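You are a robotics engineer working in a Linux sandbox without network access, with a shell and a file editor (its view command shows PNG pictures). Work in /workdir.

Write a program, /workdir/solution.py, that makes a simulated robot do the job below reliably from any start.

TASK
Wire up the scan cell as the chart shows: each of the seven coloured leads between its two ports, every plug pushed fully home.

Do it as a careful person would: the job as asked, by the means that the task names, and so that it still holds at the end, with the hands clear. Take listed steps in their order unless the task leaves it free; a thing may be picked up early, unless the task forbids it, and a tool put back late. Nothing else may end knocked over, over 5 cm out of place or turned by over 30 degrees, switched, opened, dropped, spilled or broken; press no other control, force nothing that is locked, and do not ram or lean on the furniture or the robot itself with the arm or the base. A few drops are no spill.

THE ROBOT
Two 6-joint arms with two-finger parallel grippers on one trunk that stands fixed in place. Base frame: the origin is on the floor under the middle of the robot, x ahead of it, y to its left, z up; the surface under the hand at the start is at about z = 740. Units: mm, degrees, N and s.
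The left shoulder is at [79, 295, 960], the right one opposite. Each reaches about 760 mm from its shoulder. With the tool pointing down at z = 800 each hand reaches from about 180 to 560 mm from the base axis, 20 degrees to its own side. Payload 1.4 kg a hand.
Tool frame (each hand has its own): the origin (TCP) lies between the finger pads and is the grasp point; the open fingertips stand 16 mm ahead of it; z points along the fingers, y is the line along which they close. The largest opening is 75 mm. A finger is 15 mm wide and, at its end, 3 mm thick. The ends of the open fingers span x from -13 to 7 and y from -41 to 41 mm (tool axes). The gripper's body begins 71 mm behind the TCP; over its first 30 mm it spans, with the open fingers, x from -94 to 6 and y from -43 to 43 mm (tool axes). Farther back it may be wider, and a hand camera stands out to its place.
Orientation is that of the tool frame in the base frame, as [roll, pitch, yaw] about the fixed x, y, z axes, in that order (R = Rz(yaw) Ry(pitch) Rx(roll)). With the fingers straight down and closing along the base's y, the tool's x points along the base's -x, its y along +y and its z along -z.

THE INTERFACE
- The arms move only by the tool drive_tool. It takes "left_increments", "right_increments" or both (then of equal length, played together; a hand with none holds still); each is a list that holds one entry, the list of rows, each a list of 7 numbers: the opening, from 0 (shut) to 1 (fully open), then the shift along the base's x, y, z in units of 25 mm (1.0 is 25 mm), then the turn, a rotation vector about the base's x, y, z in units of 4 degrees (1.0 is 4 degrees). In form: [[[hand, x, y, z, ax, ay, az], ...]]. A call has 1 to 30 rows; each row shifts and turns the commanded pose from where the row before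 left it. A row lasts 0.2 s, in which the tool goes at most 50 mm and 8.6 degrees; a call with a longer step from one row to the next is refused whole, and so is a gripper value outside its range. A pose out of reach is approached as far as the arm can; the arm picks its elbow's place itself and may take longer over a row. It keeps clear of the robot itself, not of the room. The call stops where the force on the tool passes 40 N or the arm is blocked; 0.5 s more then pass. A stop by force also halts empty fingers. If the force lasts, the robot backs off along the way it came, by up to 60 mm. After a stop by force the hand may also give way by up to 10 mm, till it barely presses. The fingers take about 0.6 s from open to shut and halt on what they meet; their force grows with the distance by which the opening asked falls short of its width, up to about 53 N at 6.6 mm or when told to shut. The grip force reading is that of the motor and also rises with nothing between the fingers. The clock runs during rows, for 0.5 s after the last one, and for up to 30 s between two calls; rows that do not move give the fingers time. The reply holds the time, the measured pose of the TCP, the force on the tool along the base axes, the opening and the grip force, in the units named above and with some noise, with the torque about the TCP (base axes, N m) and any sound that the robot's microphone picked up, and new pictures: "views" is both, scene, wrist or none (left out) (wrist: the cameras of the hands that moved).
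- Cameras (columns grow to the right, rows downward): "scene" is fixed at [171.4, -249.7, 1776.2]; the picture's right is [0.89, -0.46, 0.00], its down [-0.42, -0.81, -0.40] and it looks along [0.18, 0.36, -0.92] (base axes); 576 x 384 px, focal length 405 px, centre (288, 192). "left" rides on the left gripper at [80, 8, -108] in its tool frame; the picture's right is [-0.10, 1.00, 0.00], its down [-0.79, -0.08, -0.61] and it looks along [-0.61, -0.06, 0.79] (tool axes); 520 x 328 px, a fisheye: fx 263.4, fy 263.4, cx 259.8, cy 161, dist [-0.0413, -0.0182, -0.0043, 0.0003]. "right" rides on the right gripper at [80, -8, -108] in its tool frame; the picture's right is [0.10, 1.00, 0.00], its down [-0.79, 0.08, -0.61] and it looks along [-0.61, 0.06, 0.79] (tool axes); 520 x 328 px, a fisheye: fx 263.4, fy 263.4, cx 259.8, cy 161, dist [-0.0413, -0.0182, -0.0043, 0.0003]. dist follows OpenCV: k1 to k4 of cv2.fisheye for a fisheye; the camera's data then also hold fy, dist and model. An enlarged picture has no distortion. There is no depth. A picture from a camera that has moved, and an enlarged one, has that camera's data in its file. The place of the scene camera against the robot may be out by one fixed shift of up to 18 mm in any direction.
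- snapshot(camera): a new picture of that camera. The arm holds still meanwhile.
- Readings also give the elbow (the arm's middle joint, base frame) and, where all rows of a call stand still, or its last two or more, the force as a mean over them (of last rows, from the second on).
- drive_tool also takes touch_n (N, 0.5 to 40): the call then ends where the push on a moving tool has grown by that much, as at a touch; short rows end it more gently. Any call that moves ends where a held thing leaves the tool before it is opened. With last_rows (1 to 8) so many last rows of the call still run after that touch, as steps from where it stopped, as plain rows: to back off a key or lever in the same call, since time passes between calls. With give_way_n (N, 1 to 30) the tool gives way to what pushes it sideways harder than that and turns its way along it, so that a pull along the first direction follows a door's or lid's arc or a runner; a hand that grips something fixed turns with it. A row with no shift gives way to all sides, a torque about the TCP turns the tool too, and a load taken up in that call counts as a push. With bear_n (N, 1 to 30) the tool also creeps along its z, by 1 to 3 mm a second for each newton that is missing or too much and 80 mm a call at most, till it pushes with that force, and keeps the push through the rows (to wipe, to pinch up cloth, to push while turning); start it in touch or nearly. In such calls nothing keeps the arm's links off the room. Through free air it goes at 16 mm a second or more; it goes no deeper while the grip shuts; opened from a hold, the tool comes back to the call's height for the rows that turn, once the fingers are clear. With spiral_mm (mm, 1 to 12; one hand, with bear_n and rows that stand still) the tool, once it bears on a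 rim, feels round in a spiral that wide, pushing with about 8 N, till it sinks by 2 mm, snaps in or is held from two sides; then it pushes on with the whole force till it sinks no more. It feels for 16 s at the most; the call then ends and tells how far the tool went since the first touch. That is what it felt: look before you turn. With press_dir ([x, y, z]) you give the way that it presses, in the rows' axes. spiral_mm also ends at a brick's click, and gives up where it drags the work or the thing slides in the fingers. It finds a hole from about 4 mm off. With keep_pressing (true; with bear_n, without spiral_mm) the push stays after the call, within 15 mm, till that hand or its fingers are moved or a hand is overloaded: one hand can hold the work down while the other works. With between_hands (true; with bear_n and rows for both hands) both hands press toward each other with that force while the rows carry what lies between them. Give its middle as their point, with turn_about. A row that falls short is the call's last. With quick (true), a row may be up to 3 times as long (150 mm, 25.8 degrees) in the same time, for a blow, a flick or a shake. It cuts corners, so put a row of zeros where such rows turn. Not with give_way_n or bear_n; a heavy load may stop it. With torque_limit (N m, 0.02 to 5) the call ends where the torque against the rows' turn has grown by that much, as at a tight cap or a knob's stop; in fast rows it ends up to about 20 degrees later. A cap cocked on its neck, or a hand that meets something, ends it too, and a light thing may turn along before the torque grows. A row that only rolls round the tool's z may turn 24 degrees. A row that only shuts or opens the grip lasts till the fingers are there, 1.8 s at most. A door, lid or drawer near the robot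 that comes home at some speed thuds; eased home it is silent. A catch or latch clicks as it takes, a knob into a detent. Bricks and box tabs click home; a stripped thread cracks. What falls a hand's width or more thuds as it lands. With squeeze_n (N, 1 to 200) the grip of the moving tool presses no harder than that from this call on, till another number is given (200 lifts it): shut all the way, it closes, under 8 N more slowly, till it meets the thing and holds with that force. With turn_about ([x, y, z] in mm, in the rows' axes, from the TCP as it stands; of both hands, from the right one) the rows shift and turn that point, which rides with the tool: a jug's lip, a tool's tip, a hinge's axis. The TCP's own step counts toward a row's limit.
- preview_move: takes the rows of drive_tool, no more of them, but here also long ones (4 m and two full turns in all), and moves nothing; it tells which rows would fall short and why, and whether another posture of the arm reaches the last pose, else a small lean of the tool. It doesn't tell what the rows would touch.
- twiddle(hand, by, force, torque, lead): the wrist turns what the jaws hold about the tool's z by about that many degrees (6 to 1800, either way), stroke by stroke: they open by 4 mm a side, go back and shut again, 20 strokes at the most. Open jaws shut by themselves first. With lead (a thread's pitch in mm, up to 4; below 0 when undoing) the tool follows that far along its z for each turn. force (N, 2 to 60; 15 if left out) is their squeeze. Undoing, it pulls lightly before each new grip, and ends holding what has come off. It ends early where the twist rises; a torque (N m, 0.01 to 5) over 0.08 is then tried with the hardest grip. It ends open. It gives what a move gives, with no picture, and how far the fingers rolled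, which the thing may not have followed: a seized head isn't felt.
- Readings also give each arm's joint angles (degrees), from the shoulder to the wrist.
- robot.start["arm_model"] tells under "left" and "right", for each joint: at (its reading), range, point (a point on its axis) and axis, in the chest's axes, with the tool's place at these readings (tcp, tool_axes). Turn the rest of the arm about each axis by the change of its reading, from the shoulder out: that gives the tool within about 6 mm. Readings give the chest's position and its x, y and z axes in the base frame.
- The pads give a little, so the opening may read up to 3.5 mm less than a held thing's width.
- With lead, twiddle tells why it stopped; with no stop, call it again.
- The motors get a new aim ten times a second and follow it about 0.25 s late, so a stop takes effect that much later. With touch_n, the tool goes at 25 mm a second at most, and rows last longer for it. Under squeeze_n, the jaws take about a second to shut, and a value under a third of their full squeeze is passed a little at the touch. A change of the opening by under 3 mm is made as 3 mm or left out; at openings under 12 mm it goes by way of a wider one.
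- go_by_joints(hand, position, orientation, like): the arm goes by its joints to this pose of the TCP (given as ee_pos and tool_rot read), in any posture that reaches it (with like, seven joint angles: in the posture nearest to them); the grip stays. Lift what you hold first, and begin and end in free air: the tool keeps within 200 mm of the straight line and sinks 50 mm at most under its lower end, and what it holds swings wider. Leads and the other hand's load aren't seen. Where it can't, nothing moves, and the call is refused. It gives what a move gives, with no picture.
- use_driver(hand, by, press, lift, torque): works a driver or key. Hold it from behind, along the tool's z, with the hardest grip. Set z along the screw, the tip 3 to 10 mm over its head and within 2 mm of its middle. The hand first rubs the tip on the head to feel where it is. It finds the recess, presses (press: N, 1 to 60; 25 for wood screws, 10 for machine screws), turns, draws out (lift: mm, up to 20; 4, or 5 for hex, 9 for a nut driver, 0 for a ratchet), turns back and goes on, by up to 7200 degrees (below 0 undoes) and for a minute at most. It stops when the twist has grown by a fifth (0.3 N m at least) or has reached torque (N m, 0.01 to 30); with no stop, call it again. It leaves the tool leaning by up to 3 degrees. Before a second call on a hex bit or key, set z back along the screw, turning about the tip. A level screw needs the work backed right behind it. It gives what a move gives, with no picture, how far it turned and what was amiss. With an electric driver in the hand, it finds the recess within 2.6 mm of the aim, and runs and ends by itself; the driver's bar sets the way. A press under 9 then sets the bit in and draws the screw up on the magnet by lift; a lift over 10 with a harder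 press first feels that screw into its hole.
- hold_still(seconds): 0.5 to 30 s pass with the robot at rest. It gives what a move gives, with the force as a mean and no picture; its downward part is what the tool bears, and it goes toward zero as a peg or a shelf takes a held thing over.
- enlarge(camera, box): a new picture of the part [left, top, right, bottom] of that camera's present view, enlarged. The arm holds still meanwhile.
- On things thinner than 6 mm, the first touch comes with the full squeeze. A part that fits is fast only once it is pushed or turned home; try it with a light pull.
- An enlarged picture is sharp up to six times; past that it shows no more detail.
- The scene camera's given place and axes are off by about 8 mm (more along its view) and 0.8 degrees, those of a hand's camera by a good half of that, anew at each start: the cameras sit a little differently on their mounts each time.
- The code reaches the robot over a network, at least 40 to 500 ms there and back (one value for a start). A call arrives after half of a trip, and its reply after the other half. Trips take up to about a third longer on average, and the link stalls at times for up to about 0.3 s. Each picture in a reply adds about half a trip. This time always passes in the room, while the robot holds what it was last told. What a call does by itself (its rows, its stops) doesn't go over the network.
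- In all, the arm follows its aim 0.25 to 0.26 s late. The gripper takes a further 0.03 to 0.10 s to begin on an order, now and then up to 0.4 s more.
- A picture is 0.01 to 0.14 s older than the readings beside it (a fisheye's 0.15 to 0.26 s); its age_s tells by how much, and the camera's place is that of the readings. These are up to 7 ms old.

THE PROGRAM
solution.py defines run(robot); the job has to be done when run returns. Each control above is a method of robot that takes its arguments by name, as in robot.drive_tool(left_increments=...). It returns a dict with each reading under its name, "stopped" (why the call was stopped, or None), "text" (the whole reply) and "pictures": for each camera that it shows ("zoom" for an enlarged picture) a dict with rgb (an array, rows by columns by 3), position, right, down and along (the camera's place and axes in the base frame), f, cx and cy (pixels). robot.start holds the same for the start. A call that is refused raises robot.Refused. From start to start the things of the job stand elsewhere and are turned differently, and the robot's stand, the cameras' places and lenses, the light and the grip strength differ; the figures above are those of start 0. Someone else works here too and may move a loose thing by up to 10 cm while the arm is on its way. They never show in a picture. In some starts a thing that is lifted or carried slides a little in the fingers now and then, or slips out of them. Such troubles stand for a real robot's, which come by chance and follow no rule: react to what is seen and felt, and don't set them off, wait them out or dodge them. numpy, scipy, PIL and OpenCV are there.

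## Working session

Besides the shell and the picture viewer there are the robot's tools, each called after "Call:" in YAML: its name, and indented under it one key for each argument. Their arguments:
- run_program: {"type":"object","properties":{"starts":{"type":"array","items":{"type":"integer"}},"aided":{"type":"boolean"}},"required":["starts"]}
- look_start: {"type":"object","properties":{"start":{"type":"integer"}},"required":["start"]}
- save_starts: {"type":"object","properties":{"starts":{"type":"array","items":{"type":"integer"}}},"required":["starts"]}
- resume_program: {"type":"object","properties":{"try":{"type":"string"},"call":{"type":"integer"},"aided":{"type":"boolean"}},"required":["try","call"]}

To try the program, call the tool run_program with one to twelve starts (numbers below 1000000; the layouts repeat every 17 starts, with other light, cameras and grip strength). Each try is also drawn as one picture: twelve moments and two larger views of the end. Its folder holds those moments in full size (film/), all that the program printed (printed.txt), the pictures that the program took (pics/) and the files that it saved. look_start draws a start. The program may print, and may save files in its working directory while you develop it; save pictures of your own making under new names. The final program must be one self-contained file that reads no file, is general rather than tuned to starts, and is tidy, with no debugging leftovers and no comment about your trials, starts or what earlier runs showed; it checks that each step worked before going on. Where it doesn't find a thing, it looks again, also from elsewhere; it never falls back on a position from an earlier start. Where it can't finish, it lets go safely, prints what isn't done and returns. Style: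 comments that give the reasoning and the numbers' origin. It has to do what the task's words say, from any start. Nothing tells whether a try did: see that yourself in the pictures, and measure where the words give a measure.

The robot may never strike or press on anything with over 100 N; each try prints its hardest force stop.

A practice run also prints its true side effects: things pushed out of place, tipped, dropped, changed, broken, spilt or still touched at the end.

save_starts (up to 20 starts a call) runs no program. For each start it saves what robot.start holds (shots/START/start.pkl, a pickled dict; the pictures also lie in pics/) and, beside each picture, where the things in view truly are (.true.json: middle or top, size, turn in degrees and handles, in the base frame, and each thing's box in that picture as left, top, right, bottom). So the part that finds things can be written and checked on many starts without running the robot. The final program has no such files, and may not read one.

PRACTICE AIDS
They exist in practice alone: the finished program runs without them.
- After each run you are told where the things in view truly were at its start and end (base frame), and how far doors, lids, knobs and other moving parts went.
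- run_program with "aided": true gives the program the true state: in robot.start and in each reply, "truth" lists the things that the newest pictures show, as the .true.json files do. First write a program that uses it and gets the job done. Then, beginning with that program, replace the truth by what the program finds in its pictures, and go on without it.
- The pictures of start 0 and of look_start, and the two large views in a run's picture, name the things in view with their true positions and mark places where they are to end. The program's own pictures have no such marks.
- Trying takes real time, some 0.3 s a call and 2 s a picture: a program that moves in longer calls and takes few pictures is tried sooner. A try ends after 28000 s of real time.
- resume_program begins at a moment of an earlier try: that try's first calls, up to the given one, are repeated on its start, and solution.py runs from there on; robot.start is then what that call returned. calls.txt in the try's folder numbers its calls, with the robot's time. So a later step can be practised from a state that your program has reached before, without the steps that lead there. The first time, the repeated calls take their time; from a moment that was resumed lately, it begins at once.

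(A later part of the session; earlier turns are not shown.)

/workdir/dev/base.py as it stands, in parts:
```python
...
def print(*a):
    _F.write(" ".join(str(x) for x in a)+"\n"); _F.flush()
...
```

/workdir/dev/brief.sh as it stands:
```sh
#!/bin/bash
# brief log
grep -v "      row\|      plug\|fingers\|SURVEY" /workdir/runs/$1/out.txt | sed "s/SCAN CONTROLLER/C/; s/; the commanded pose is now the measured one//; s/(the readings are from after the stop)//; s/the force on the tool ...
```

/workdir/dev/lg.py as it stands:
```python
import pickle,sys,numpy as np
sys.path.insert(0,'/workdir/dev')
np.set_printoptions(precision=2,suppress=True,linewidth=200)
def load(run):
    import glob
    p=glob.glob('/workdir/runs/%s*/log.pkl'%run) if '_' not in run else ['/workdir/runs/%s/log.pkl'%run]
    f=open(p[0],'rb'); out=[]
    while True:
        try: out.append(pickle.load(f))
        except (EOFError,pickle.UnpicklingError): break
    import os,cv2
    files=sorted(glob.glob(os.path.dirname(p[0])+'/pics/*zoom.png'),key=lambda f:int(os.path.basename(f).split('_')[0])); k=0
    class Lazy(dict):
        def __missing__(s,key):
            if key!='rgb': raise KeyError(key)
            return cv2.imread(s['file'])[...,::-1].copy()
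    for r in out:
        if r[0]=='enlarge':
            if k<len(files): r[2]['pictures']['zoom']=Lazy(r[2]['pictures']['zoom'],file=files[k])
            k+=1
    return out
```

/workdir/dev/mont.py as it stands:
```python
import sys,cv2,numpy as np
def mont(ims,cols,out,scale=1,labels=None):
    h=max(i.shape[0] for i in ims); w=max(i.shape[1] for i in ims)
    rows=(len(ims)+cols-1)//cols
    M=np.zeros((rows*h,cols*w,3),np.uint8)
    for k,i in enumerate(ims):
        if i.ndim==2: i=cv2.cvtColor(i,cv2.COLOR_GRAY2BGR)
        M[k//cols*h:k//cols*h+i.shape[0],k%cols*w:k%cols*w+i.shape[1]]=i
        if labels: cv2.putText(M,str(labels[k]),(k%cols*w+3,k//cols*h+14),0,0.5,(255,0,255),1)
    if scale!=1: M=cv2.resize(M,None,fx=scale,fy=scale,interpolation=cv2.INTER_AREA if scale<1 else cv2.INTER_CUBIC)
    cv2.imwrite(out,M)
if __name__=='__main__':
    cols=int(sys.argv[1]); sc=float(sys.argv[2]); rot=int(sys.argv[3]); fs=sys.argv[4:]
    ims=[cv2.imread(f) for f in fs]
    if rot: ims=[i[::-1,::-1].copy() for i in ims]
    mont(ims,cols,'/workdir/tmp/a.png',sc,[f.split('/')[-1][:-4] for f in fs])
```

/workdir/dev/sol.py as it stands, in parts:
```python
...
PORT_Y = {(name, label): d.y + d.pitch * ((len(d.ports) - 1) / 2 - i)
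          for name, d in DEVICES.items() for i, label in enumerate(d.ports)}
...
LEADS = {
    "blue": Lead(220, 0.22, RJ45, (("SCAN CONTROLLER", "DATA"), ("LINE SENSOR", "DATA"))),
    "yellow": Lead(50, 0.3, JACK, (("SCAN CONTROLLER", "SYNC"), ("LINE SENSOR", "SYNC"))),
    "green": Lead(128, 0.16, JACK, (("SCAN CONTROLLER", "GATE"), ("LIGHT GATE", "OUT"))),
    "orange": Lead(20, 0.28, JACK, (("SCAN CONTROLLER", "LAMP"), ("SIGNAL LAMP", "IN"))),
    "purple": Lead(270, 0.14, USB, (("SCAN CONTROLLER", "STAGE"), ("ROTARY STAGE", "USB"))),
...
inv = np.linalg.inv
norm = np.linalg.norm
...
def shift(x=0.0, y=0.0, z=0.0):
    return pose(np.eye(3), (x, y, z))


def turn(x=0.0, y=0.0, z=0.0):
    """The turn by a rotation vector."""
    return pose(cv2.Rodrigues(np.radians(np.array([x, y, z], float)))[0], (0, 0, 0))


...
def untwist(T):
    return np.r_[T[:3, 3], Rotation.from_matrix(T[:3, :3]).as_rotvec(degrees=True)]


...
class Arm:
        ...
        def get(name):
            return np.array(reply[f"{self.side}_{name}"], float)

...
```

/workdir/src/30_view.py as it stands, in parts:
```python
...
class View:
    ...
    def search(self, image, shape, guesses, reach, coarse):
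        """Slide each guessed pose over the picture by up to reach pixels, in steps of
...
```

```bash
cd /workdir && bash dev/brief.sh 013_start0 90; cd dev; python3 top.py 4 0.45 013_start0:0-23
```

```text
16 CHOSE black [-166.4 -203.8 6.5 -0.1 0.3 8.3] (ROTARY STAGE, POWER) | 16 DIRECT right 30 0 True | 18 inspect 0.98 [0.1 3.1 0.8] | 18 hold 32 -24 5.37 [0.0 0.0 2.5] | 19 leg [-0.8 -3.4 -0.6 -0.4 0.3 0.6] [-0.1 -0.6 1.6] | 20 leg [0.7 1.2 -0.2 0.1 -0.2 0.0] [0.4 -0.5 1.1] | 21 leg [5.7 2.9 1.7 0.7 -1.4 -1.3] [-2.5 -2.2 1.6] | 22 fix [-2.3 -1.7 -2.0 -0.2 -0.3 -1.2] [0.1 0.8 0.6] | 23 fix [-0.1 0.2 -0.0 0.1 -0.7 -1.0] [-0.4 -1.3 -1.1] | 25 pick True 14.80 | 26 held 0.71 [3.8 0.2 -0.4 -0.0 0.4 0.1] | 28 held 0.72 [0.1 -0.0 -0.0 0.1 -0.0 -0.3] | 30 dry [-1.6 0.9 2.1] [0.2 -1.1 0.0] | 31 entry [-0.2 0.2 1.0] [-3.9 -0.7 1.3] | 32 depth 3.61 [-0.0 3.0] [-6.1 -0.3 0.8] | 33 pushed [8.8 -0.7 -0.3] [-1.4 0.5 -1.2] | 34 ! stop 8 (right hand): the arm was blocked | 34 pushed [11.4 -0.8 1.7] [0.6 -0.6 -3.2] | 35 MISSED | 37 dry [0.3 -0.5 6.9] [0.2 -1.6 -1.0] | 39 dry [-5.9 0.3 -1.3] [0.0 -0.0 -0.0] | 40 entry [1.6 -0.4 1.3] [-4.0 0.5 0.5] | 41 depth 4.06 [-0.7 2.8] [-10.7 -1.2 -0.6] | 42 pushed [8.6 0.6 0.4] [3.0 1.1 -0.2] | 43 ! heard: snap | stop 8 (right hand): the arm was blocked | 43 pushed [14.7 -0.5 1.4] [-2.0 0.2 -5.5] | 44 SEATED [3.4 0.1 -0.8 -0.2 -0.6 0.2] | 
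50 CHOSE black [-55.3 -234.7 6.4 -0.5 -0.1 43.6] (POWER SUPPLY, B) | 50 DIRECT right 30 0 True | 52 inspect 0.93 [-2.0 -0.2 -0.2] | 52 hold 32 0 0.47 [0.0 0.0 0.0] | 53 leg [-2.5 -1.9 -0.5 0.0 0.4 -0.2] [0.2 1.1 2.5] | 54 leg [0.5 -1.0 -0.4 0.0 0.3 -0.1] [-3.5 -1.0 1.5] | 56 pick True 14.80 | 57 held 0.70 [4.1 0.3 0.4 0.1 -0.1 -0.2] | 59 held 0.70 [0.1 -0.0 0.0 0.1 -0.2 -0.1] | 61 dry [-3.5 -0.9 3.5] [0.2 -0.6 -0.6] | 62 entry [1.8 0.4 -0.4] [-3.9 1.0 1.7] | 63 depth 4.91 [1.1 1.4] [-10.5 0.4 -1.6] | 64 pushed [8.6 -1.4 -1.7] [0.0 -0.2 3.9] | 65 ! heard: snap | stop 8 (right hand): the arm was blocked | 65 pushed [15.2 1.0 0.4] [-3.0 -0.3 -4.2] | 66 SEATED [4.3 0.2 -1.7 -0.1 -1.0 -0.3] | 
72 CHOSE yellow [-91.5 -166.8 6.4 1.1 0.1 23.9] (C, SYNC) | 72 CLEAR orange [-81.1 54.0 6.5 -0.2 0.1 0.2] | 72 RELAY left 30 0 [-150.0 -10.0 6.5 0.0 0.0 0.0] | 74 inspect 0.93 [0.3 0.6 1.4] | 74 hold 32 0 0.47 [0.0 0.0 0.0] | 75 leg [-2.7 -1.3 0.9 -0.0 0.6 0.5] [0.1 -0.1 1.6] | 76 leg [1.5 0.8 0.6 -0.1 -0.4 0.2] [0.3 -0.7 1.5] | 77 fix [1.6 -0.2 0.9 -0.2 -0.6 0.1] [0.0 0.0 1.5] | 79 pick True 14.80 | 80 held 0.62 [3.5 0.3 -1.6 -0.1 0.1 0.1] | 
89 CHOSE yellow [-91.6 -168.0 6.4 0.9 0.6 22.1] (C, SYNC) | 89 DIRECT left 30 0 True | 91 inspect 0.91 [-0.2 -0.3 2.1] | 91 hold 32 0 0.47 [0.0 0.0 0.0] | 92 leg [0.6 -0.4 3.9 0.1 -0.1 0.7] [-0.6 0.0 1.3] | 93 leg [1.8 -0.6 -0.8 0.0 -0.4 0.5] [-0.1 -0.1 0.7] | 95 pick True 14.80 | 96 held 0.56 [3.0 0.3 -1.3 -0.2 1.0 0.2] | 98 held 0.63 [0.1 0.0 -0.1 -0.1 0.1 0.1] | 100 dry [-2.7 -1.7 4.2] [-0.4 -0.6 -0.1] | 101 entry [1.5 0.4 0.1] [-4.7 1.7 0.9] | 102 depth 3.44 [1.4 1.1] [-8.9 -0.3 -1.4] | 103 pushed [11.3 0.9 -1.5] [-0.5 -0.1 -0.3] | 104 ! heard: snap | stop 8 (left hand): the arm was blocked | 104 pushed [18.0 1.9 0.1] [-0.5 -1.3 -1.4] | 105 SEATED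 [2.3 0.6 -1.4 0.6 -0.4 0.1] | 
111 CHOSE yellow [-146.9 -112.8 6.4 -0.0 0.0 -75.9] (LINE SENSOR, SYNC) | 111 CLEAR green [-60.3 312.3 6.4 -1.2 0.5 -18.4] | 111 RELAY left 30 0 [-70.0 250.0 6.5 0.0 0.0 0.0] | 113 inspect 0.53 [-0.7 -0.6 1.7] | 113 hold 32 0 0.47 [0.0 0.0 0.0] | 114 leg [-0.8 -0.2 -1.1 -0.1 0.3 -0.7] [0.0 0.0 1.6] | 115 leg [2.0 -0.2 -1.2 -0.1 -0.2 -0.5] [0.1 1.0 1.1] | 117 pick True 14.80 | 118 held 0.57 [4.0 0.2 -1.8 0.0 0.8 0.3] | 
127 CHOSE yellow [-146.7 -113.0 6.4 -0.0 0.0 -76.1] (LINE SENSOR, SYNC) | 127 DIRECT left 30 0 True | 129 inspect 0.91 [0.8 -0.6 4.0] | 129 hold 32 0 2.97 [0.0 0.0 2.5] | 130 leg [-4.8 -0.0 -0.8 0.1 0.4 -0.9] [-0.6 1.8 1.4] | 131 leg [0.6 -1.7 -0.3 -0.3 0.1 -0.3] [-2.9 1.5 1.4] | 133 pick True 14.80 | 134 held 0.65 [3.7 0.3 -0.5 0.1 9.2 0.2] | 136 held 0.49 [0.1 0.0 -0.2 0.1 0.1 -0.1] | 138 dry [-4.8 -0.1 4.7] [-0.1 -1.0 -0.1] | 139 entry [1.3 -0.6 -0.2] [-1.8 -0.5 1.1] | 140 depth 3.83 [-0.6 2.8] [-12.9 -0.3 4.8] | 141 pushed [12.7 -0.2 -2.7] [-5.7 -0.1 5.7] | 142 ! heard: snap | stop 8 (left hand): the arm was blocked | 142 pushed [20.4 -0.7 1.3] [0.3 -0.6 -2.8] | 143 SEATED [4.5 0.2 -1.4 0.2 -0.7 0.2] | 
149 CHOSE blue [-106.0 167.5 6.4 -1.1 0.4 -19.6] (C, DATA) | 149 DIRECT left 30 0 True | 151 inspect 0.98 [-0.1 0.5 0.6] | 151 hold 32 0 0.47 [0.0 0.0 0.0] | 152 leg [-5.5 -1.4 -1.1 -0.1 0.6 -0.1] [0.2 -0.4 2.4] | 153 leg [-0.5 -1.4 0.4 -0.3 -0.0 -0.1] [-0.8 -0.6 0.8] | 155 pick True 14.80 | 156 held 0.33 [-0.5 0.2 -0.5 0.1 0.4 -0.1] | 158 held 0.64 [2.9 0.4 -1.8 0.1 1.3 0.1] | 160 dry [-4.9 -2.0 1.4] [-1.1 -0.4 0.3] | 161 entry [2.4 0.4 0.9] [-3.7 1.0 1.6] | 162 depth 3.75 [1.2 3.0] [-13.4 1.3 2.4] | 163 pushed [12.0 0.6 -1.7] [0.0 -0.4 1.7] | 164 ! heard: snap | stop 8 (left hand): the arm was blocked | 164 pushed [18.4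 1.4 0.8] [-1.8 -0.7 -3.6] | 165 SEATED [3.9 0.3 -1.1 -0.1 -0.7 0.3] | 
171 CHOSE blue [-94.9 207.7 6.5 -1.1 -0.1 -0.9] (LINE SENSOR, DATA) | 171 CLEAR green [-45.5 350.1 6.4 0.6 0.2 -10.8] | 171 RELAY left 30 0 [-70.0 370.0 6.5 0.0 0.0 0.0] | 173 inspect 0.56 [-0.7 -0.4 1.4] | 173 hold 32 0 0.47 [0.0 0.0 0.0] | 174 leg [-1.2 -0.5 2.2 -0.0 0.3 -0.0] [0.3 0.5 1.7] | 175 leg [0.7 -0.2 -0.7 0.0 0.1 -0.2] [-2.2 -0.4 1.4] | 177 pick True 14.80 | 178 held 0.44 [2.8 0.6 0.3 -0.1 9.3 -0.0] | 
187 CHOSE blue [-104.9 207.8 6.5 -1.3 0.1 -1.9] (LINE SENSOR, DATA) | 187 DIRECT left 30 0 True | 189 inspect 0.57 [-0.9 2.7 0.1] | 189 hold 26 0 58.20 [0.0 0.0 0.0] | 189 TOW left 10.23 [-74.8 207.2 2.0] [-174.8 207.2 8.0] | 191 leg [-14.7 0.2 1.5 -0.0 4.0 -0.0] [0.3 -0.1 1.4] | 192 leg [1.2 0.5 -1.2 0.2 0.3 0.1] [-2.4 0.8 0.5] | 194 towed True 10.50 | 195 ! left hand out of reach, approached as far as the arm can: row 1 (row 1: the arm cant | 
200 CHOSE blue [-88.3 244.1 6.4 0.1 0.2 -38.3] (LINE SENSOR, DATA) | 200 DIRECT left 30 0 True | 202 inspect 0.80 [0.8 0.4 2.7] | 202 hold 32 -24 25.11 [0.0 0.0 0.0] | 202 TOW left 1.10 [-118.0 266.7 0.0] [-238.0 246.7 6.0] | 204 leg [-9.1 0.8 1.0 0.4 2.8 0.4] [-0.7 0.1 1.1] | 205 leg [-1.0 2.1 0.9 0.7 -0.0 0.6] [-0.1 -0.1 2.0] | 206 fix [0.7 1.4 0.3 0.8 -0.4 0.5] [-4.0 -0.2 3.7] | 208 ! heard: thud | 208 towed True 2.90 | 
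214 CHOSE blue [-188.9 246.8 6.4 0.9 0.2 -6.0] (LINE SENSOR, DATA) | 214 DIRECT left 30 0 True | 216 inspect 0.65 [0.4 0.4 0.8] | 216 hold 28 32 74.37 [-0.3 -3.0 2.5] | 216 TOW left 2.61 [-249.9 242.0 0.0] [-269.9 182.0 6.0] | 218 leg [-6.8 0.4 0.1 -0.4 1.6 0.7] [-0.5 0.2 1.4] | 219 leg [-0.7 -0.8 0.2 0.0 0.4 0.0] [0.6 0.3 11.2] | 221 towed True 2.00 | 
227 CHOSE blue [-219.6 257.8 6.4 -1.7 -0.1 20.1] (LINE SENSOR, DATA) | 227 DIRECT left 30 0 True | 229 inspect 0.97 [-1.2 -1.4 0.9] | 229 hold 32 0 0.47 [0.0 0.0 0.0] | 230 leg [-0.1 1.4 -0.6 -0.1 0.8 -0.1] [0.4 -0.6 1.2] | 231 leg [-0.1 0.2 -0.6 0.1 -0.1 0.3] [0.7 -0.1 1.7] | 233 ! left hand out of reach, approached as far as the arm can: row 3 (row 3: the arm woul | 233 pick True 14.80 | 234 held 0.62 [3.6 0.3 -1.2 0.0 0.2 0.2] | 235 ! left hand out of reach, approached as far as the arm can: row 1 (row 1: the arm woul | 236 held 0.65 [0.0 -0.0 -0.0 -0.0 0.0 0.1] | 238 dry [-7.8 2.4 6.0] [0.6 -0.5 -0.7] | 240 dry [-6.2 -1.1 -0.9] [-0.2 0.3 -0.2] | 241 entry [1.5 0.4 0.8] [-3.6 -0.4 1.0] | 242 depth 5.10 [0.1 1.9] [-10.9 -1.6 -2.1] | 243 pushed [12.5 1.3 -1.4] [-2.3 -0.3 -1.8] | 244 ! heard: snap | stop 8 (left hand): the arm was blocked | 244 pushed [18.3 -0.6 -0.1] [-3.5 -1.2 -3.9] | 245 SEATED [4.2 0.4 -2.1 0.3 -1.4 0.3] | 
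251 CHOSE green [-91.6 366.3 6.4 0.8 0.4 -2.6] (LIGHT GATE, OUT) | 251 DIRECT left 30 0 True | 253 inspect 0.87 [-1.8 -0.1 1.1] | 253 hold 32 0 0.47 [0.0 0.0 0.0] | 254 leg [-0.7 1.9 -0.3 -0.1 0.3 0.1] [-0.6 0.5 1.8] | 255 leg [1.1 -1.0 0.5 0.0 -0.0 -0.3] [-1.2 0.4 1.3] | 257 pick True 14.80 | 258 held 0.60 [3.1 0.2 -1.5 0.1 -9.5 -0.1] | 260 held 0.63 [0.1 -0.0 -0.1 0.0 0.1 0.0] | 262 dry [-6.8 2.4 2.2] [0.6 -0.2 0.7] | 263 entry [1.5 1.0 -0.1] [-5.1 -0.3 0.7] | 264 depth 5.68 [-0.4 2.0] [-11.8 0.2 -2.6] | 265 ! stop 10 (left hand): the arm was blocked | 265 pushed [8.5 0.2 0.9] [-1.3 0.3 -0.6] | 266 ! stop 10 (left hand): the arm was blocked | 266 pushed [9.6 -0.5 0.6] [-5.4 0.6 -0.7] | 267 MISSED | 269 dry [-20.3 0.8 2.1] [0.4 2.3 0.6] | 270 entry [1.2 -0.5 0.4] [-5.2 -0.9 -0.7] | 271 depth 6.09 [0.6 1.8] [-6.0 -0.3 -0.5] | 272 ! stop 11 (left hand): the arm was blocked | 272 pushed [9.5 -0.0 0.9] [-1.4 0.1 0.5] | 273 ! stop 9 (left hand): the arm was blocked | 273 pushed [10.4 0.4 1.1] [-2.7 -0.8 -1.8] | 274 MISSED | 276 dry [-22.0 1.7 1.3] [0.5 3.0 0.6] | 277 entry [2.5 0.7 0.2] [-3.6 -0.4 0.7] | 278 depth 6.56 [-1.1 3.1] [-5.8 0.2 2.7] | 279 ! stop 10 (left hand): the arm was blocked | 279 pushed [9.5 -0.2 2.7] [-1.3 -1.3 -1.3] | 280 ! stop 10 (left hand): the arm was blocked | 280 pushed [10.6 -0.6 2.8] [-5.9 -1.3 -0.5] | 281 MISSED | 283 dry [-21.2 1.5 -0.3] [0.2 2.7 0.8] | 284 entry [3.0 -0.5 -0.0] [-3.5 0.8 0.5] | 285 depth 5.86 [-0.3 0.5] [-12.0 0.0 -2.5] | 286 ! stop 11 (left hand): the arm was blocked | 286 pushed [8.6 0.2 -0.3] [-0.9 -0.1 -1.0] | 287 ! stop 9 (left hand): the arm was blocked | 287 pushed [11.3 0.7 0.6] [-4.3 -0.9 -2.9] | 288 MISSED | 288 FAILED | 
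297 CHOSE red [-84.0 -47.5 6.4 0.4 -0.2 16.3] (C, POWER) | 297 DIRECT right 30 0 True | 299 inspect 0.61 [-0.5 0.4 1.8] | 299 hold 28 0 4.13 [-0.8 2.9 0.0] | 300 leg [0.1 -1.3 3.0 -0.1 0.2 -0.2] [0.5 -1.0 2.6] | 301 leg [1.0 0.2 -0.1 0.1 0.1 -0.2] [-0.7 -0.2 1.1] | 303 pick True 14.80 | 304 held 0.68 [3.3 0.2 -0.7 0.1 0.4 -0.2] | 306 held 0.67 [0.1 -0.0 -0.0 0.0 0.0 -0.2] | 308 dry [-0.6 0.3 4.4] [0.5 -1.2 -0.4] | 310 dry [-6.3 0.8 0.1] [-0.2 0.0 -0.0] | 311 entry [2.4 -0.6 0.3] [-3.6 -1.8 0.3] | 312 depth 5.74 [-1.6 0.1] [-10.4 -3.9 -1.3] | 313 ! heard: snap | 313 pushed [12.9 -0.4 -0.5] [6.0 4.1 -1.4] | 314 SEATED [3.2 0.1 -1.5 0.6 -1.0 -0.1] | 
320 CHOSE red [-36.9 -77.2 6.5 0.5 -0.3 31.6] (POWER SUPPLY, A) | 320 TOW left 4.39 [-107.5 -118.9 0.0] [-247.5 -98.9 6.0] | 322 leg [-5.5 4.5 0.7 0.7 1.6 0.5] [-1.3 1.5 1.8] | 323 leg [-0.2 -0.9 1.2 0.4 0.3 0.5] [0.8 0.0 7.9] | 324 fix [-0.0 -0.9 1.5 0.4 0.3 0.4] [0.4 -0.7 8.6] | 325 fix [-0.0 -0.2 1.1 0.4 0.3 0.5] [2.1 -2.0 11.2] | 327 towed True 1.70 | 328 ! left hand out of reach, approached as far as the arm can: row 1 (row 1: the arm cant | 
333 CHOSE red [-168.6 -203.5 6.4 0.3 -0.0 -73.3] (POWER SUPPLY, A) | 333 RELAY left 30 0 [-170.0 -200.0 6.5 0.0 0.0 0.0] | 335 inspect 0.99 [0.1 0.2 1.2] | 335 hold 32 0 0.47 [0.0 0.0 0.0] | 336 leg [-1.3 2.1 0.4 0.4 0.6 -0.4] [-0.6 1.5 0.6] | 337 leg [0.4 -1.2 -1.6 -0.3 -0.0 -0.5] [0.1 0.9 1.3] | 339 pick True 14.80 | 340 held 0.58 [4.2 0.2 -1.8 -0.1 0.7 0.1] | 
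349 CHOSE red [-161.3 -216.4 6.5 0.5 -0.0 -57.5] (POWER SUPPLY, A) | 349 DIRECT right 30 0 True | 351 inspect 0.99 [0.2 -0.4 1.2] | 351 hold 32 0 0.47 [0.0 0.0 0.0] | 352 leg [-2.1 -0.0 -1.4 -0.2 0.3 -0.5] [0.0 -0.8 1.9] | 353 leg [0.9 1.1 -0.5 0.1 -0.5 -0.4] [-1.2 -0.1 2.2] | 355 pick True 14.80 | 356 held 0.60 [4.7 0.1 -0.7 -0.0 1.0 -0.1] | 358 held 0.60 [0.1 0.0 -0.1 0.0 -0.1 -0.2] | 360 dry [-3.8 3.2 4.1] [0.1 -1.3 1.6] | 362 dry [-6.1 1.6 0.9] [0.4 -0.2 -0.0] | 363 entry [3.2 -0.2 -0.4] [-3.1 -0.5 0.6] | 364 depth 5.93 [-1.4 -0.1] [-9.1 -0.3 -0.9] | 365 pushed [8.6 -0.9 -1.0] [-0.3 -0.1 0.9] | 366 ! heard: snap | stop 8 (right hand): the arm was blocked | 366 pushed [14.7 -1.4 2.1] [2.2 0.6 -6.5] | 367 SEATED [3.1 0.1 -0.8 -0.1 -0.3 -0.1] | 
373 CHOSE orange [-131.5 -13.5 6.5 0.0 0.0 -50.1] (SIGNAL LAMP, IN) | 373 RELAY left 30 0 [-130.0 -40.0 6.5 0.0 0.0 0.0] | 375 inspect 0.89 [0.5 0.7 2.0] | 375 hold 32 32 26.17 [0.0 0.0 2.5] | 375 TOW left 2.24 [-167.4 25.1 0.0] [-247.4 5.1 6.0] | 377 leg [-4.1 2.8 1.7 1.2 1.7 0.3] [-0.3 1.7 1.7] | 378 leg [0.1 0.5 0.0 0.2 -0.1 0.3] [-1.1 0.9 2.0] | 380 towed True 2.90 | 
386 CHOSE orange [-198.8 18.9 6.5 -0.2 0.1 14.8] (C, LAMP) | 386 DIRECT left 30 0 True | 388 inspect 0.75 [0.0 -2.0 1.3] | 388 hold 32 24 25.37 [0.0 0.0 2.5] | 388 TOW left 2.75 [-246.2 8.1 0.0] [-266.2 88.1 6.0] | 390 leg [-8.5 3.8 2.0 0.9 2.5 -1.0] [-0.3 0.0 1.4] | 391 leg [-0.4 -1.7 1.0 -0.5 0.2 -0.8] [-1.0 -0.7 1.5] | 392 fix [0.7 -1.9 1.2 -0.7 0.1 -0.8] [0.0 0.1 6.1] | 394 towed True 2.80 | 
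400 CHOSE purple [-171.8 -383.4 6.4 -0.4 0.3 -12.6] (ROTARY STAGE, USB) | 400 DIRECT right 30 0 True | 402 inspect 0.97 [-1.3 -0.3 1.7] | 402 hold 26 32 41.12 [0.0 0.0 2.5] | 402 FAILED | 
407 CHOSE orange [-226.9 59.8 6.5 -1.2 0.2 -27.2] (C, LAMP) | 407 DIRECT left 30 0 True | 409 inspect 0.65 [-0.5 0.7 1.1] | 409 hold 32 24 25.38 [0.0 0.0 2.5] | 409 TOW left 7.18 [-265.0 81.3 0.0] [-285.0 161.3 6.0] | 411 leg [-7.9 2.0 -1.6 0.9 1.9 -1.2] [-0.6 0.1 1.7] | 412 leg [-2.6 0.5 0.4 0.3 0.5 -1.0] [-9.7 6.5 34.2] | 413 fix [-3.9 1.9 -1.0 0.5 1.0 -0.9] [-14.2 8.0 36.4] | 414 ! stop 1 (left hand): force at 42 N  | 414 fix [-2.9 0.5 1.4 0.5 1.0 -1.0] [-8.3 5.1 28.1] | 415 fix [-3.5 1.3 0.2 0.7 1.5 -0.9] [-11.6 5.9 30.9] | 417 towed True 2.80 | 
423 CHOSE orange [-243.5 133.5 6.5 0.7 -0.1 -31.4] (C, LAMP) | 423 DIRECT left 30 0 True | 425 inspect 0.64 [0.2 0.3 1.3] | 425 hold 32 24 25.37 [0.0 0.0 2.5] | 425 FAILED | 
430 CHOSE purple [-171.4 -383.5 6.4 -0.3 0.3 -12.6] (ROTARY STAGE, USB) | 430 DIRECT right 30 0 True | 432 inspect 0.97 [-1.7 0.4 1.7] | 432 hold 26 32 42.59 [0.0 0.0 2.5] | 432 FAILED | 
437 CHOSE orange [-243.4 133.6 6.5 0.8 -0.1 -31.4] (C, LAMP) | 437 DIRECT left 30 0 True | 439 inspect 0.64 [0.6 0.0 1.0] | 439 hold 32 24 25.37 [0.0 0.0 2.5] | 439 FAILED | 440 cpu 56.71 | 
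```

View /workdir/tmp/a.png

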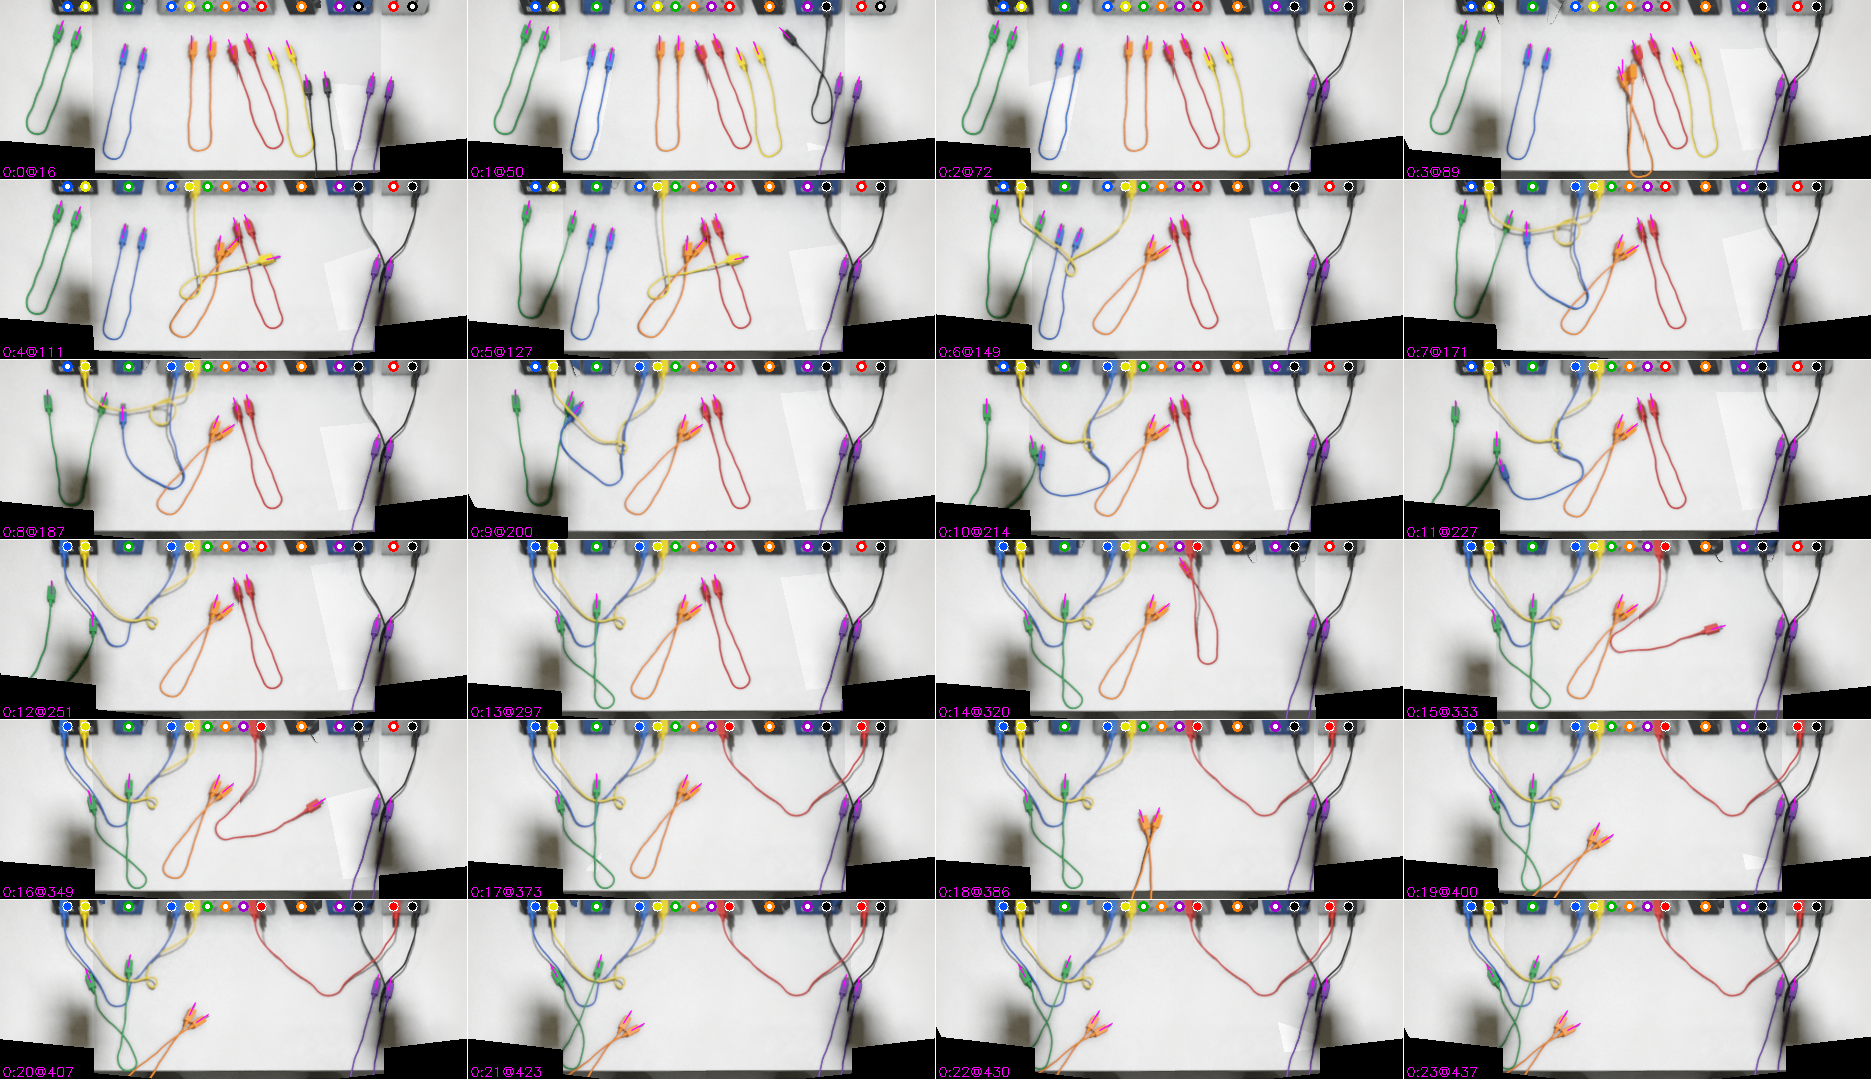

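```bash
cd /workdir/dev && cat > g1.py <<'E'
# held-plug estimates against truth
from show import *
def calls(L):
    n=0; C={}
    for r in L:
        if r[0] in('start','look','cal','plug','note'): continue
        n+=1; C[n]=r
    return C
if __name__=='__main__':
  for run in sys.argv[1:]:
    L=load(run); C=calls(L)
    print([ (k,v) for k,v in C[96][2].items() if k=='truth'] if run.endswith('t0') else '')
    print([n for n in C if C[n][2].get('truth')][:40])
E
python3 g1.py 013_start0; python3 show.py 013_start0 4 0.8 o26 o28 o96 o98 o156 o158 o258 o260
```

```text
[('truth', [{'name': 'blue lead', 'centre': [329.0, 308.0, 743.0], 'corners': [[428.0, 265.0, 746.0], [437.0, 306.0, 746.0], [245.0, 343.0, 742.0], [236.0, 314.0, 742.0]], 'top_z': 746.0}, {'name': 'blue plug', 'centre': [461.0, 301.0, 746.0], 'size': [16.0, 13.0, 53.0], 'yaw': -102.0, 'tilt': 90, 'foot_top_z': [740.0, 753.0]}, {'name': 'blue plug', 'centre': [452.0, 260.0, 746.0], 'size': [16.0, 13.0, 53.0], 'yaw': -102.0, 'tilt': 90, 'foot_top_z': [740.0, 753.0]}, {'name': 'yellow lead', 'centre': [323.0, -80.0, 754.0], 'corners': [[242.0, -102.0, 743.0], [418.0, -92.0, 792.0], [431.0, -40.0, 746.0], [238.0, -61.0, 742.0]], 'top_z': 792.0}, {'name': 'yellow plug', 'centre': [454.0, -31.0, 746.0], 'size': [16.0, 13.0, 54.0], 'yaw': -69.0, 'tilt': 90, 'foot_top_z': [740.0, 753.0]}, {'name': 'yellow plug', 'centre': [441.0, -82.0, 792.0], 'size': [16.0, 13.0, 54.0], 'yaw': -68.0, 'tilt': 90, 'foot_top_z': [785.0, 798.0]}, {'name': 'green lead', 'centre': [384.0, 469.0, 743.0], 'corners': [[477.0, 414.0, 746.0], [491.0, 454.0, 746.0], [305.0, 516.0, 742.0], [294.0, 483.0, 742.0]], 'top_z': 746.0}, {'name': 'green plug', 'centre': [514.0, 445.0, 746.0], 'size': [16.0, 13.0, 54.0], 'yaw': -110.0, 'tilt': 90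, 'foot_top_z': [740.0, 753.0]}, {'name': 'green plug', 'centre': [500.0, 406.0, 746.0], 'size': [16.0, 13.0, 54.0], 'yaw': -110.0, 'tilt': 90, 'foot_top_z': [740.0, 753.0]}, {'name': 'orange lead', 'centre': [288.0, 62.0, 746.0], 'corners': [[205.0, 31.0, 742.0], [394.0, 79.0, 760.0], [394.0, 79.0, 760.0], [200.0, 67.0, 742.0]], 'top_z': 760.0}, {'name': 'orange plug', 'centre': [419.0, 80.0, 759.0], 'size': [16.0, 13.0, 54.0], 'yaw': -89.0, 'tilt': 88, 'foot_top_z': [751.0, 767.0]}, {'name': 'orange plug', 'centre': [410.0, 92.0, 746.0], 'size': [16.0, 13.0, 54.0], 'yaw': -69.0, 'tilt': 90, 'foot_top_z': [740.0, 753.0]}, {'name': 'purple lead', 'centre': [264.0, -243.0, 742.0], 'corners': [[363.0, -283.0, 746.0], [369.0, -253.0, 746.0], [180.0, -206.0, 741.0], [177.0, -243.0, 741.0]], 'top_z': 746.0}, {'name': 'purple plug', 'centre': [391.0, -259.0, 746.0], 'size': [16.0, 13.0, 49.0], 'yaw': -104.0, 'tilt': 90, 'foot_top_z': [740.0, 753.0]}, {'name': 'purple plug', 'centre': [385.0, -288.0, 746.0], 'size': [16.0, 13.0, 49.0], 'yaw': -102.0, 'tilt': 90, 'foot_top_z': [740.0, 753.0]}, {'name': 'red lead', 'centre': [353.0, -3.0, 743.0], 'corners': [[273.0, -50.0, 742.0], [460.0, 12.0, 746.0], [446.0, 52.0, 746.0], [262.0, -19.0, 742.0]], 'top_z': 746.0}])]
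[1, 2, 3, 4, 5, 6, 7, 8, 9, 10, 11, 12, 13, 14, 15, 16, 17, 18, 19, 20, 21, 22, 23, 24, 25, 26, 27, 28, 29, 30, 31, 32, 33, 34, 35, 36, 37, 38, 39, 40]
```

View /workdir/tmp/a.png

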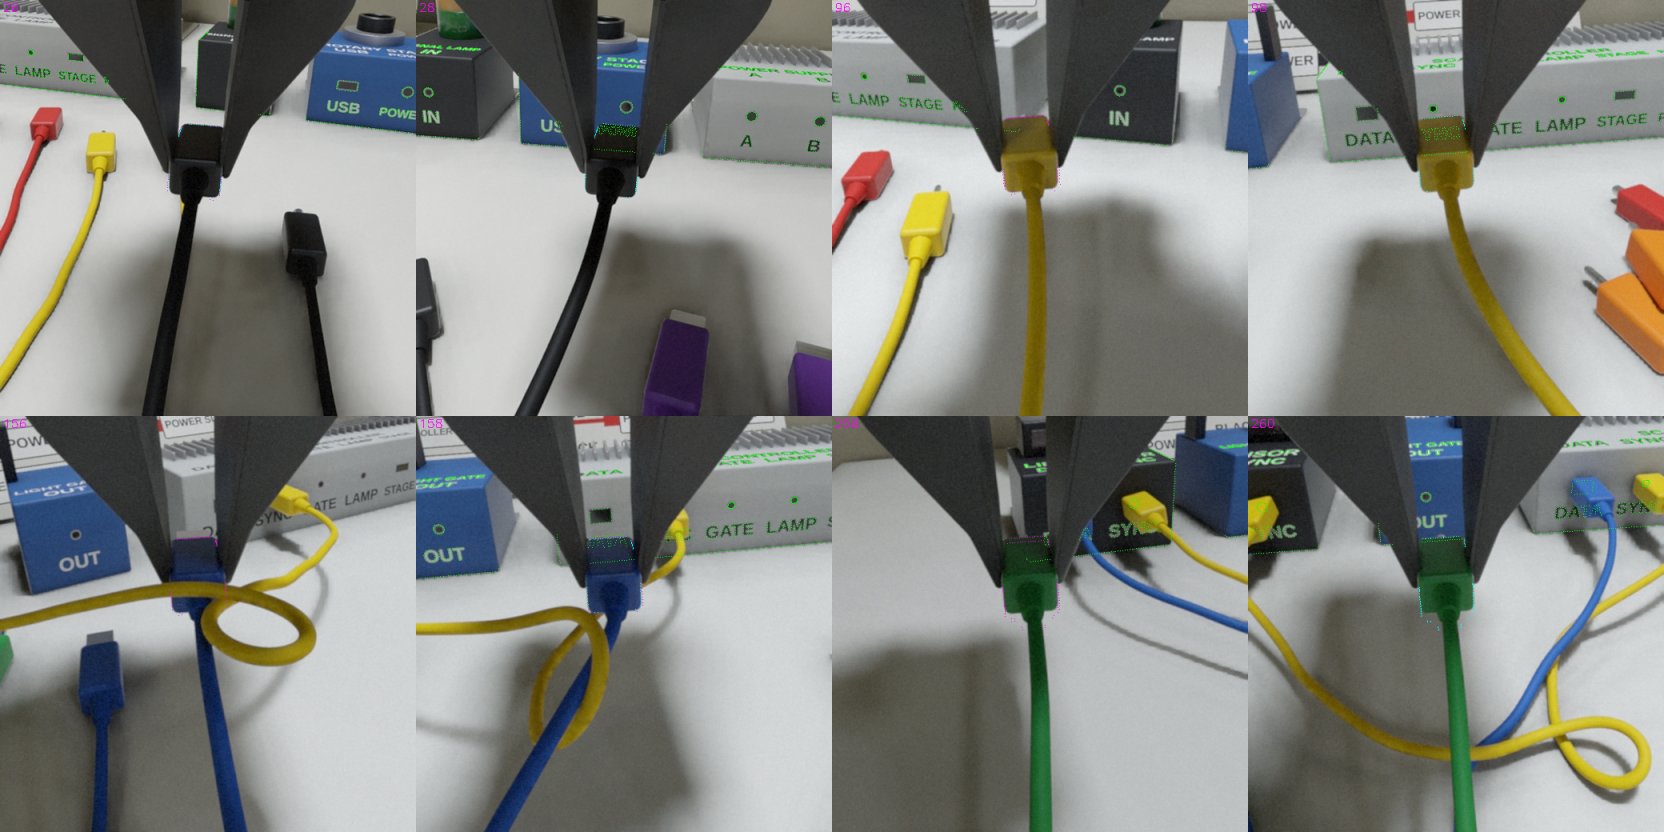

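```bash
cd /workdir/dev && cat > g1.py <<'E'
# held-plug estimates against truth
from show import *
def calls(L):
    n=0; C={}
    for r in L:
        if r[0] in('start','look','cal','plug','note'): continue
        n+=1; C[n]=r
    return C
def origin(L):
    st=[r[2]['states'] for r in L if r[0]=='note' and 'states' in r[2]][-1]
    y0=-np.mean([s[0][1] for s in st]); C=calls(L); ys=[]
    for t in C[max(C)][2]['truth']:
        if t['name'].endswith('plug') and t['centre'][0]>541 and t['centre'][2]==772:
            c=t['name'].split()[0]; ys.append(min((t['centre'][1]-PORT_Y[p] for p in LEADS[c].ports),key=lambda y:abs(y-y0)))
    return np.array([558,np.median(ys) if ys else y0,740.])
def true_plugs(reply,O,colour):
    out=[]
    for t in reply['truth']:
        if t['name']==colour+' plug':
            c=np.array(t['centre'])-O; c[2]=(c[2]+sum(t['foot_top_z'])-2*O[2])/3
            out.append((shift(*c)@turn(z=t['yaw']+90)@shift(-(LEADS[colour].connector.nose-10)/2),t['tilt']))
    return out
if __name__=='__main__':
  for run in sys.argv[1:]:
    L=load(run); C=calls(L); O=origin(L); print(run,O)
    first=None; last=None
    for i,r in enumerate(L):
        if r[0]=='plug': colour=r[2]['colour']
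        if r[0]=='note' and 'held' in r[2]:
            h=r[2]['held']
            if h is None: first=None; done=False
            elif first is None: first=h
            last=h
        if r[0]=='cal' and first is not None and not done:
            T=r[2]['tool']
            if (T@last)[0,3]>-45:
                done=True
                tp=true_plugs(C[r[1]][2],O,colour)
                if not tp: continue
                t,tilt=min(tp,key=lambda p:norm((p[0]-T@last)[:3,3]))
                print(r[1],r[2]['side'][0],colour[:3],'first',np.round(untwist(inv(t)@T@first),1),'last',np.round(untwist(inv(t)@T@last),1),tilt)
E
python3 g1.py 013_start{0,1,2,3} | sed 's/  */ /g'
```

```text
013_start0 [558. 95. 740.]
100 l yel first [-0.8 -0. 0. -0. -1.7 0.5] last [ 2.3 0.4 -1.3 -0.4 -0.6 0.9] 92
138 l yel first [ 0.3 -0.3 -1.9 -0.2 -10.2 0.8] last [ 4.2 0.1 -2. -0.1 -1. 0.9] 92
160 l blu first [ 0.6 0.5 -0.6 -1.2 -1.6 0.2] last [ 3.6 0.8 -2.3 -1.1 -0.4 0.3] 91
238 l blu first [ 0.1 -0.6 -0.5 0.6 -0.8 -0. ] last [ 3.7 -0.3 -1.7 0.6 -0.5 0.3] 91
262 l gre first [-0.6 -0.2 -1.7 0.4 9.2 0.8] last [ 2.2 0.1 -3.7 0.6 -0.2 0.7] 82
013_start1 [558. 95. 740.]
64 l blu first [ 1.2 0.4 0.9 0.1 -1.3 -0.4] last [ 3. 0.6 -0.9 0.2 -0.4 0.3] 91
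86 l blu first [ 0.8 0.3 0.2 0.4 -2. -0.1] last [ 0.8 0.3 -0.6 0.4 -0.5 0. ] 92
107 l gre first [-0.3 0.4 0.1 0.2 -1.2 0.3] last [ 2.3 0.7 -1.5 0.3 -0.7 0.7] 92
128 l gre first [-1.2 0.4 0.7 0.1 -0.8 -0.7] last [ 3. 0.5 -1.3 0.2 -0.2 -0.1] 91
203 l yel first [-0.1 0.7 -0.2 -0. 9.8 -0.3] last [ 1.6 0.6 -2.7 0. 0.1 -0.3] 81
317 r pur first [ 0.5 -0.1 -0.1 0. -1.4 0.4] last [ 3. -0.2 -1.6 0.1 -0.6 -0.1] 91
391 r pur first [11.3 -0.1 -0.1 0.6 -2.2 -0.3] last [ 3. -0.2 -2. 0.2 0.2 -0.6] 87
013_start2 [558. 95. 740.]
27 l gre first [-2.2 -0.4 -0.5 0.8 -2.6 -0.7] last [-0.9 0.2 -0.3 0.6 -0.2 -0. ] 93
50 l gre first [ 0.4 0.3 -0.5 -0.1 -0.4 -0.1] last [ 2.9 0.4 -1.6 -0. 0.1 0.5] 91
72 l blu first [-0.5 -0.4 0.2 0.5 -0.1 0.1] last [ 2.1 -0.2 -1.4 0.2 0.1 1.2] 91
94 l blu first [-0.5 -0.3 -0.3 -0.3 -3.3 -0.2] last [ 2.2 -0.3 -1.2 -0.4 -1.3 0.4] 92
152 l yel first [-0.7 -0.1 -0.3 -0. -1. -0.1] last [ 3. -0. -1. -0.1 -0.2 0.7] 91
174 l yel first [-0.6 -0.3 -1.9 0. -0.1 0.5] last [ 2.6 -0.2 -2.2 0.1 -0.2 0.9] 89
257 l ora first [ 0.5 0.1 -1. -0.2 -0.6 -0. ] last [ 2.6 0.2 -1.6 -0.3 -0.2 0.7] 91
279 r ora first [-2.2 -0.4 -0.7 -0. -1. 0.3] last [ 3.1 -0.3 -1.2 0.2 -0.2 0. ] 91
302 r pur first [ 2. 0.4 0.2 0.2 -1.3 0.6] last [ 4.8 0.5 -1.3 0.3 -0.5 -0. ] 91
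342 l pur first [ 3.9 0.2 -1.5 -0.6 -1.1 0.7] last [ 3.9 0.2 -1.4 -0.8 -0.8 1. ] 91
509 r ora first [ 3.5 0.2 -1.4 1.6 0.4 179.6] last [ -0.1 0.3 -2.2 0.8 0.6 179.1] 87
013_start3 [558. 45. 740.]
27 l blu first [ 0.1 0.6 -1.1 0.4 -1.3 0.6] last [ 3.5 0.7 -1.7 0.3 -0. 1.1] 91
49 l blu first [-1.5 0.5 -0.3 0. -1.2 0.2] last [ 3.2 0.6 -1.6 -0.1 -0.7 0.2] 92
72 l gre first [ 0.2 0.4 -0.6 0. -1.5 1.2] last [ 2.6 0.6 -1.2 -0. -0.7 1.4] 92
110 l gre first [ 0.9 0.2 -0.4 0.1 -0.8 0.4] last [ 3.7 0.3 -1.9 0. -0.4 0.8] 91
149 l yel first [-0.7 0. -1.5 0.4 -0.3 0.1] last [ 4. 0. -2. 0. -0.1 1. ] 91
323 l ora first [-1.4 0.3 -1.9 -0.8 -1.2 0.6] last [ 3.4 0.3 -1.6 -1. -0.7 0.8] 91
378 r ora first [ 0.6 -0.2 -1. 0.3 -0.5 1.4] last [ 3.4 0.1 -1.6 0.4 -0.8 1.2] 91
```

```bash
cd /workdir
cat > dev/b2.sh <<'E'
#!/bin/bash
# shortest log: b2.sh RUN [first step] [last step]
python3 - "$@" <<'P'
import re,sys
k=-1; out=''; a=int(sys.argv[2]) if len(sys.argv)>2 else 0; b=int(sys.argv[3]) if len(sys.argv)>3 else 999
for l in open('/workdir/runs/%s/out.txt'%sys.argv[1]):
    w=l.split()
    if len(w)<2: continue
    if w[1]=='SURVEY':
        k+=1
        if a<=k<=b: out+='\n%d@%s s%s+%d'%(k,w[0],w[2],len(w)-3)
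        continue
    if not a<=k<=b or w[1] in('row','plug','fingers','leg','fix','entry','depth','dry','pushed'): continue
    if w[1] in('held','inspect') and float(w[2])>.5 or w[1:3]==['pick','True'] and 14.5<float(w[3])<15.2 or w[1]=='hold' and float(w[4])<3: continue
    t=' '.join(w[1:])
    if w[1]=='!':
        t=' '.join(re.findall(r'pop|thud|force on|blocked|out of reach|left the|no longer|\d+ N',t)) if re.search('snap|pop|thud|force|blocked|reach',t) else t
        if not t: continue
        t='!'+t
    if w[1]=='SEATED': t='OK'
    if w[1]=='DIRECT': t='D '+w[2][0]
    if w[1] in('CHOSE','CLEAR'):
        v=[float(x) for x in re.findall(r'-?\d+\.\d+',t)]; t='%s%s %.0f,%.0f,%.0f %s'%('CLEAR '*(w[1]=='CLEAR'),w[2][:3],v[0],v[1],v[5],''.join(x[:1] for x in re.findall(r'[A-Z]+',t)[1:]))
    else: t=re.sub(r'(\d\d|[\[ -]\d)\.\d\b',r'\1',t).replace('[ ','[')
    out+=' | '+t[:100]
print(out)
P
E
bash dev/b2.sh 013_start1; cd dev; python3 top.py 4 0.45 013_start1:0-23
```

```text
0@16 s0+14 | bla -61,-286,-5 PSB | D r | !out of reach | held 0.32 [-0 0 0 0 -0 0] | FAILED | !out of reach | !out of reach | !out of reach
1@36 s0+14 | blu -91,147,-14 SCD | CLEAR ora -69,90,16  | RELAY left 30 0 [-110 70 6 0 0 0]
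2@52 s0+14 | blu -90,147,-14 SCD | D l | !blocked | OK
3@75 s1+13 | blu -78,188,6 LSD | D l | OK
4@96 s2+12 | gre -81,285,-17 LGO | D l | held 0.48 [2 0 -1 0 0 0] | OK
5@117 s3+11 | gre -92,284,72 SCG | D l | held 0.48 [3 -0 -1 0 0 0] | !blocked | OK
6@139 s4+10 | yel -99,-178,14 SCS | CLEAR ora -63,48,10  | RELAY left 30 0 [-70 -50 6 0 0 0] | hold 26 8 3.52 [0 0 0]
7@159 s4+10 | yel -99,-178,14 SCS | CLEAR ora -106,69,17  | RELAY left 30 0 [-190 50 6 0 0 0] | !force on 40 N | held 0.32 [3 -0 4 0 5 0]
8@176 s4+10 | yel -99,-178,14 SCS | RELAY right 30 0 [-170 -180 6 0 0 0]
9@192 s4+10 | yel -168,-178,2 SCS | D l | !blocked | !blocked | MISSED | !blocked | !blocked | MISSED | !blocked | MISSED | !blocked | MISSED | FAILED
10@246 s4+9 | bla -118,-237,32 RSP | D r | OK
11@269 s5+8 | bla -206,-438,-112 PSB | RELAY right 10 0 [-210 -440 6 0 0 0]
12@285 s5+8 | bla -143,-445,-51 PSB | D r | OK
13@306 s6+7 | pur -55,-391,3 RSU | D r | OK
14@327 s7+6 | pur -24,-314,-5 SCS | CLEAR ora -89,-48,6  | RELAY left 30 0 [-90 -100 6 0 0 0] | hold 28 0 8.51 [0 -3 0]
15@343 s7+6 | pur -24,-314,-5 SCS | TOW right 2.77 [-80 -306 0] [-200 -306 6] | towed True 1.90
16@357 s7+6 | pur -70,-303,-9 SCS | D r | hold 26 0 5.84 [0 0 0] | !! stopped in row 5 (right hand): the held thing left the tool; the commanded pose is now the measur | FAILED
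17@372 s7+7 | pur -56,-337,-22 SCS | D r | hold 32 0 40.47 [0 0 0] | FAILED
18@379 s7+7 | pur -57,-336,-23 SCS | D r | MISSED | MISSED | !blocked | MISSED | MISSED | FAILED
19@429 s7+7 | pur -121,-87,16 SCS | D l | inspect 0.38 [-0 -1 -0] | hold 28 0 80.46 [-0 2 0] | TOW left 12.10 [-75 -75 0] [-175 -155 6] | towed False 0.00 | FAILED
20@441 s7+6 | pur -122,-87,16 SCS | D l | FAILED
21@448 s7+6 | red -131,13,15 SCP | CLEAR ora -92,-102,-2  | RELAY right 30 0 [-90 -140 6 0 0 0] | hold 28 8 14.35 [-0 -3 2] | TOW right 4.40 [-184 -96 0] [-264 -36 6] | towed True 2.40
22@462 s7+6 | red -130,13,14 SCP | D r | OK
23@485 s8+6 | red -74,-27,24 PSA | D r | MISSED | MISSED | !blocked | OK | cpu 64.86
```

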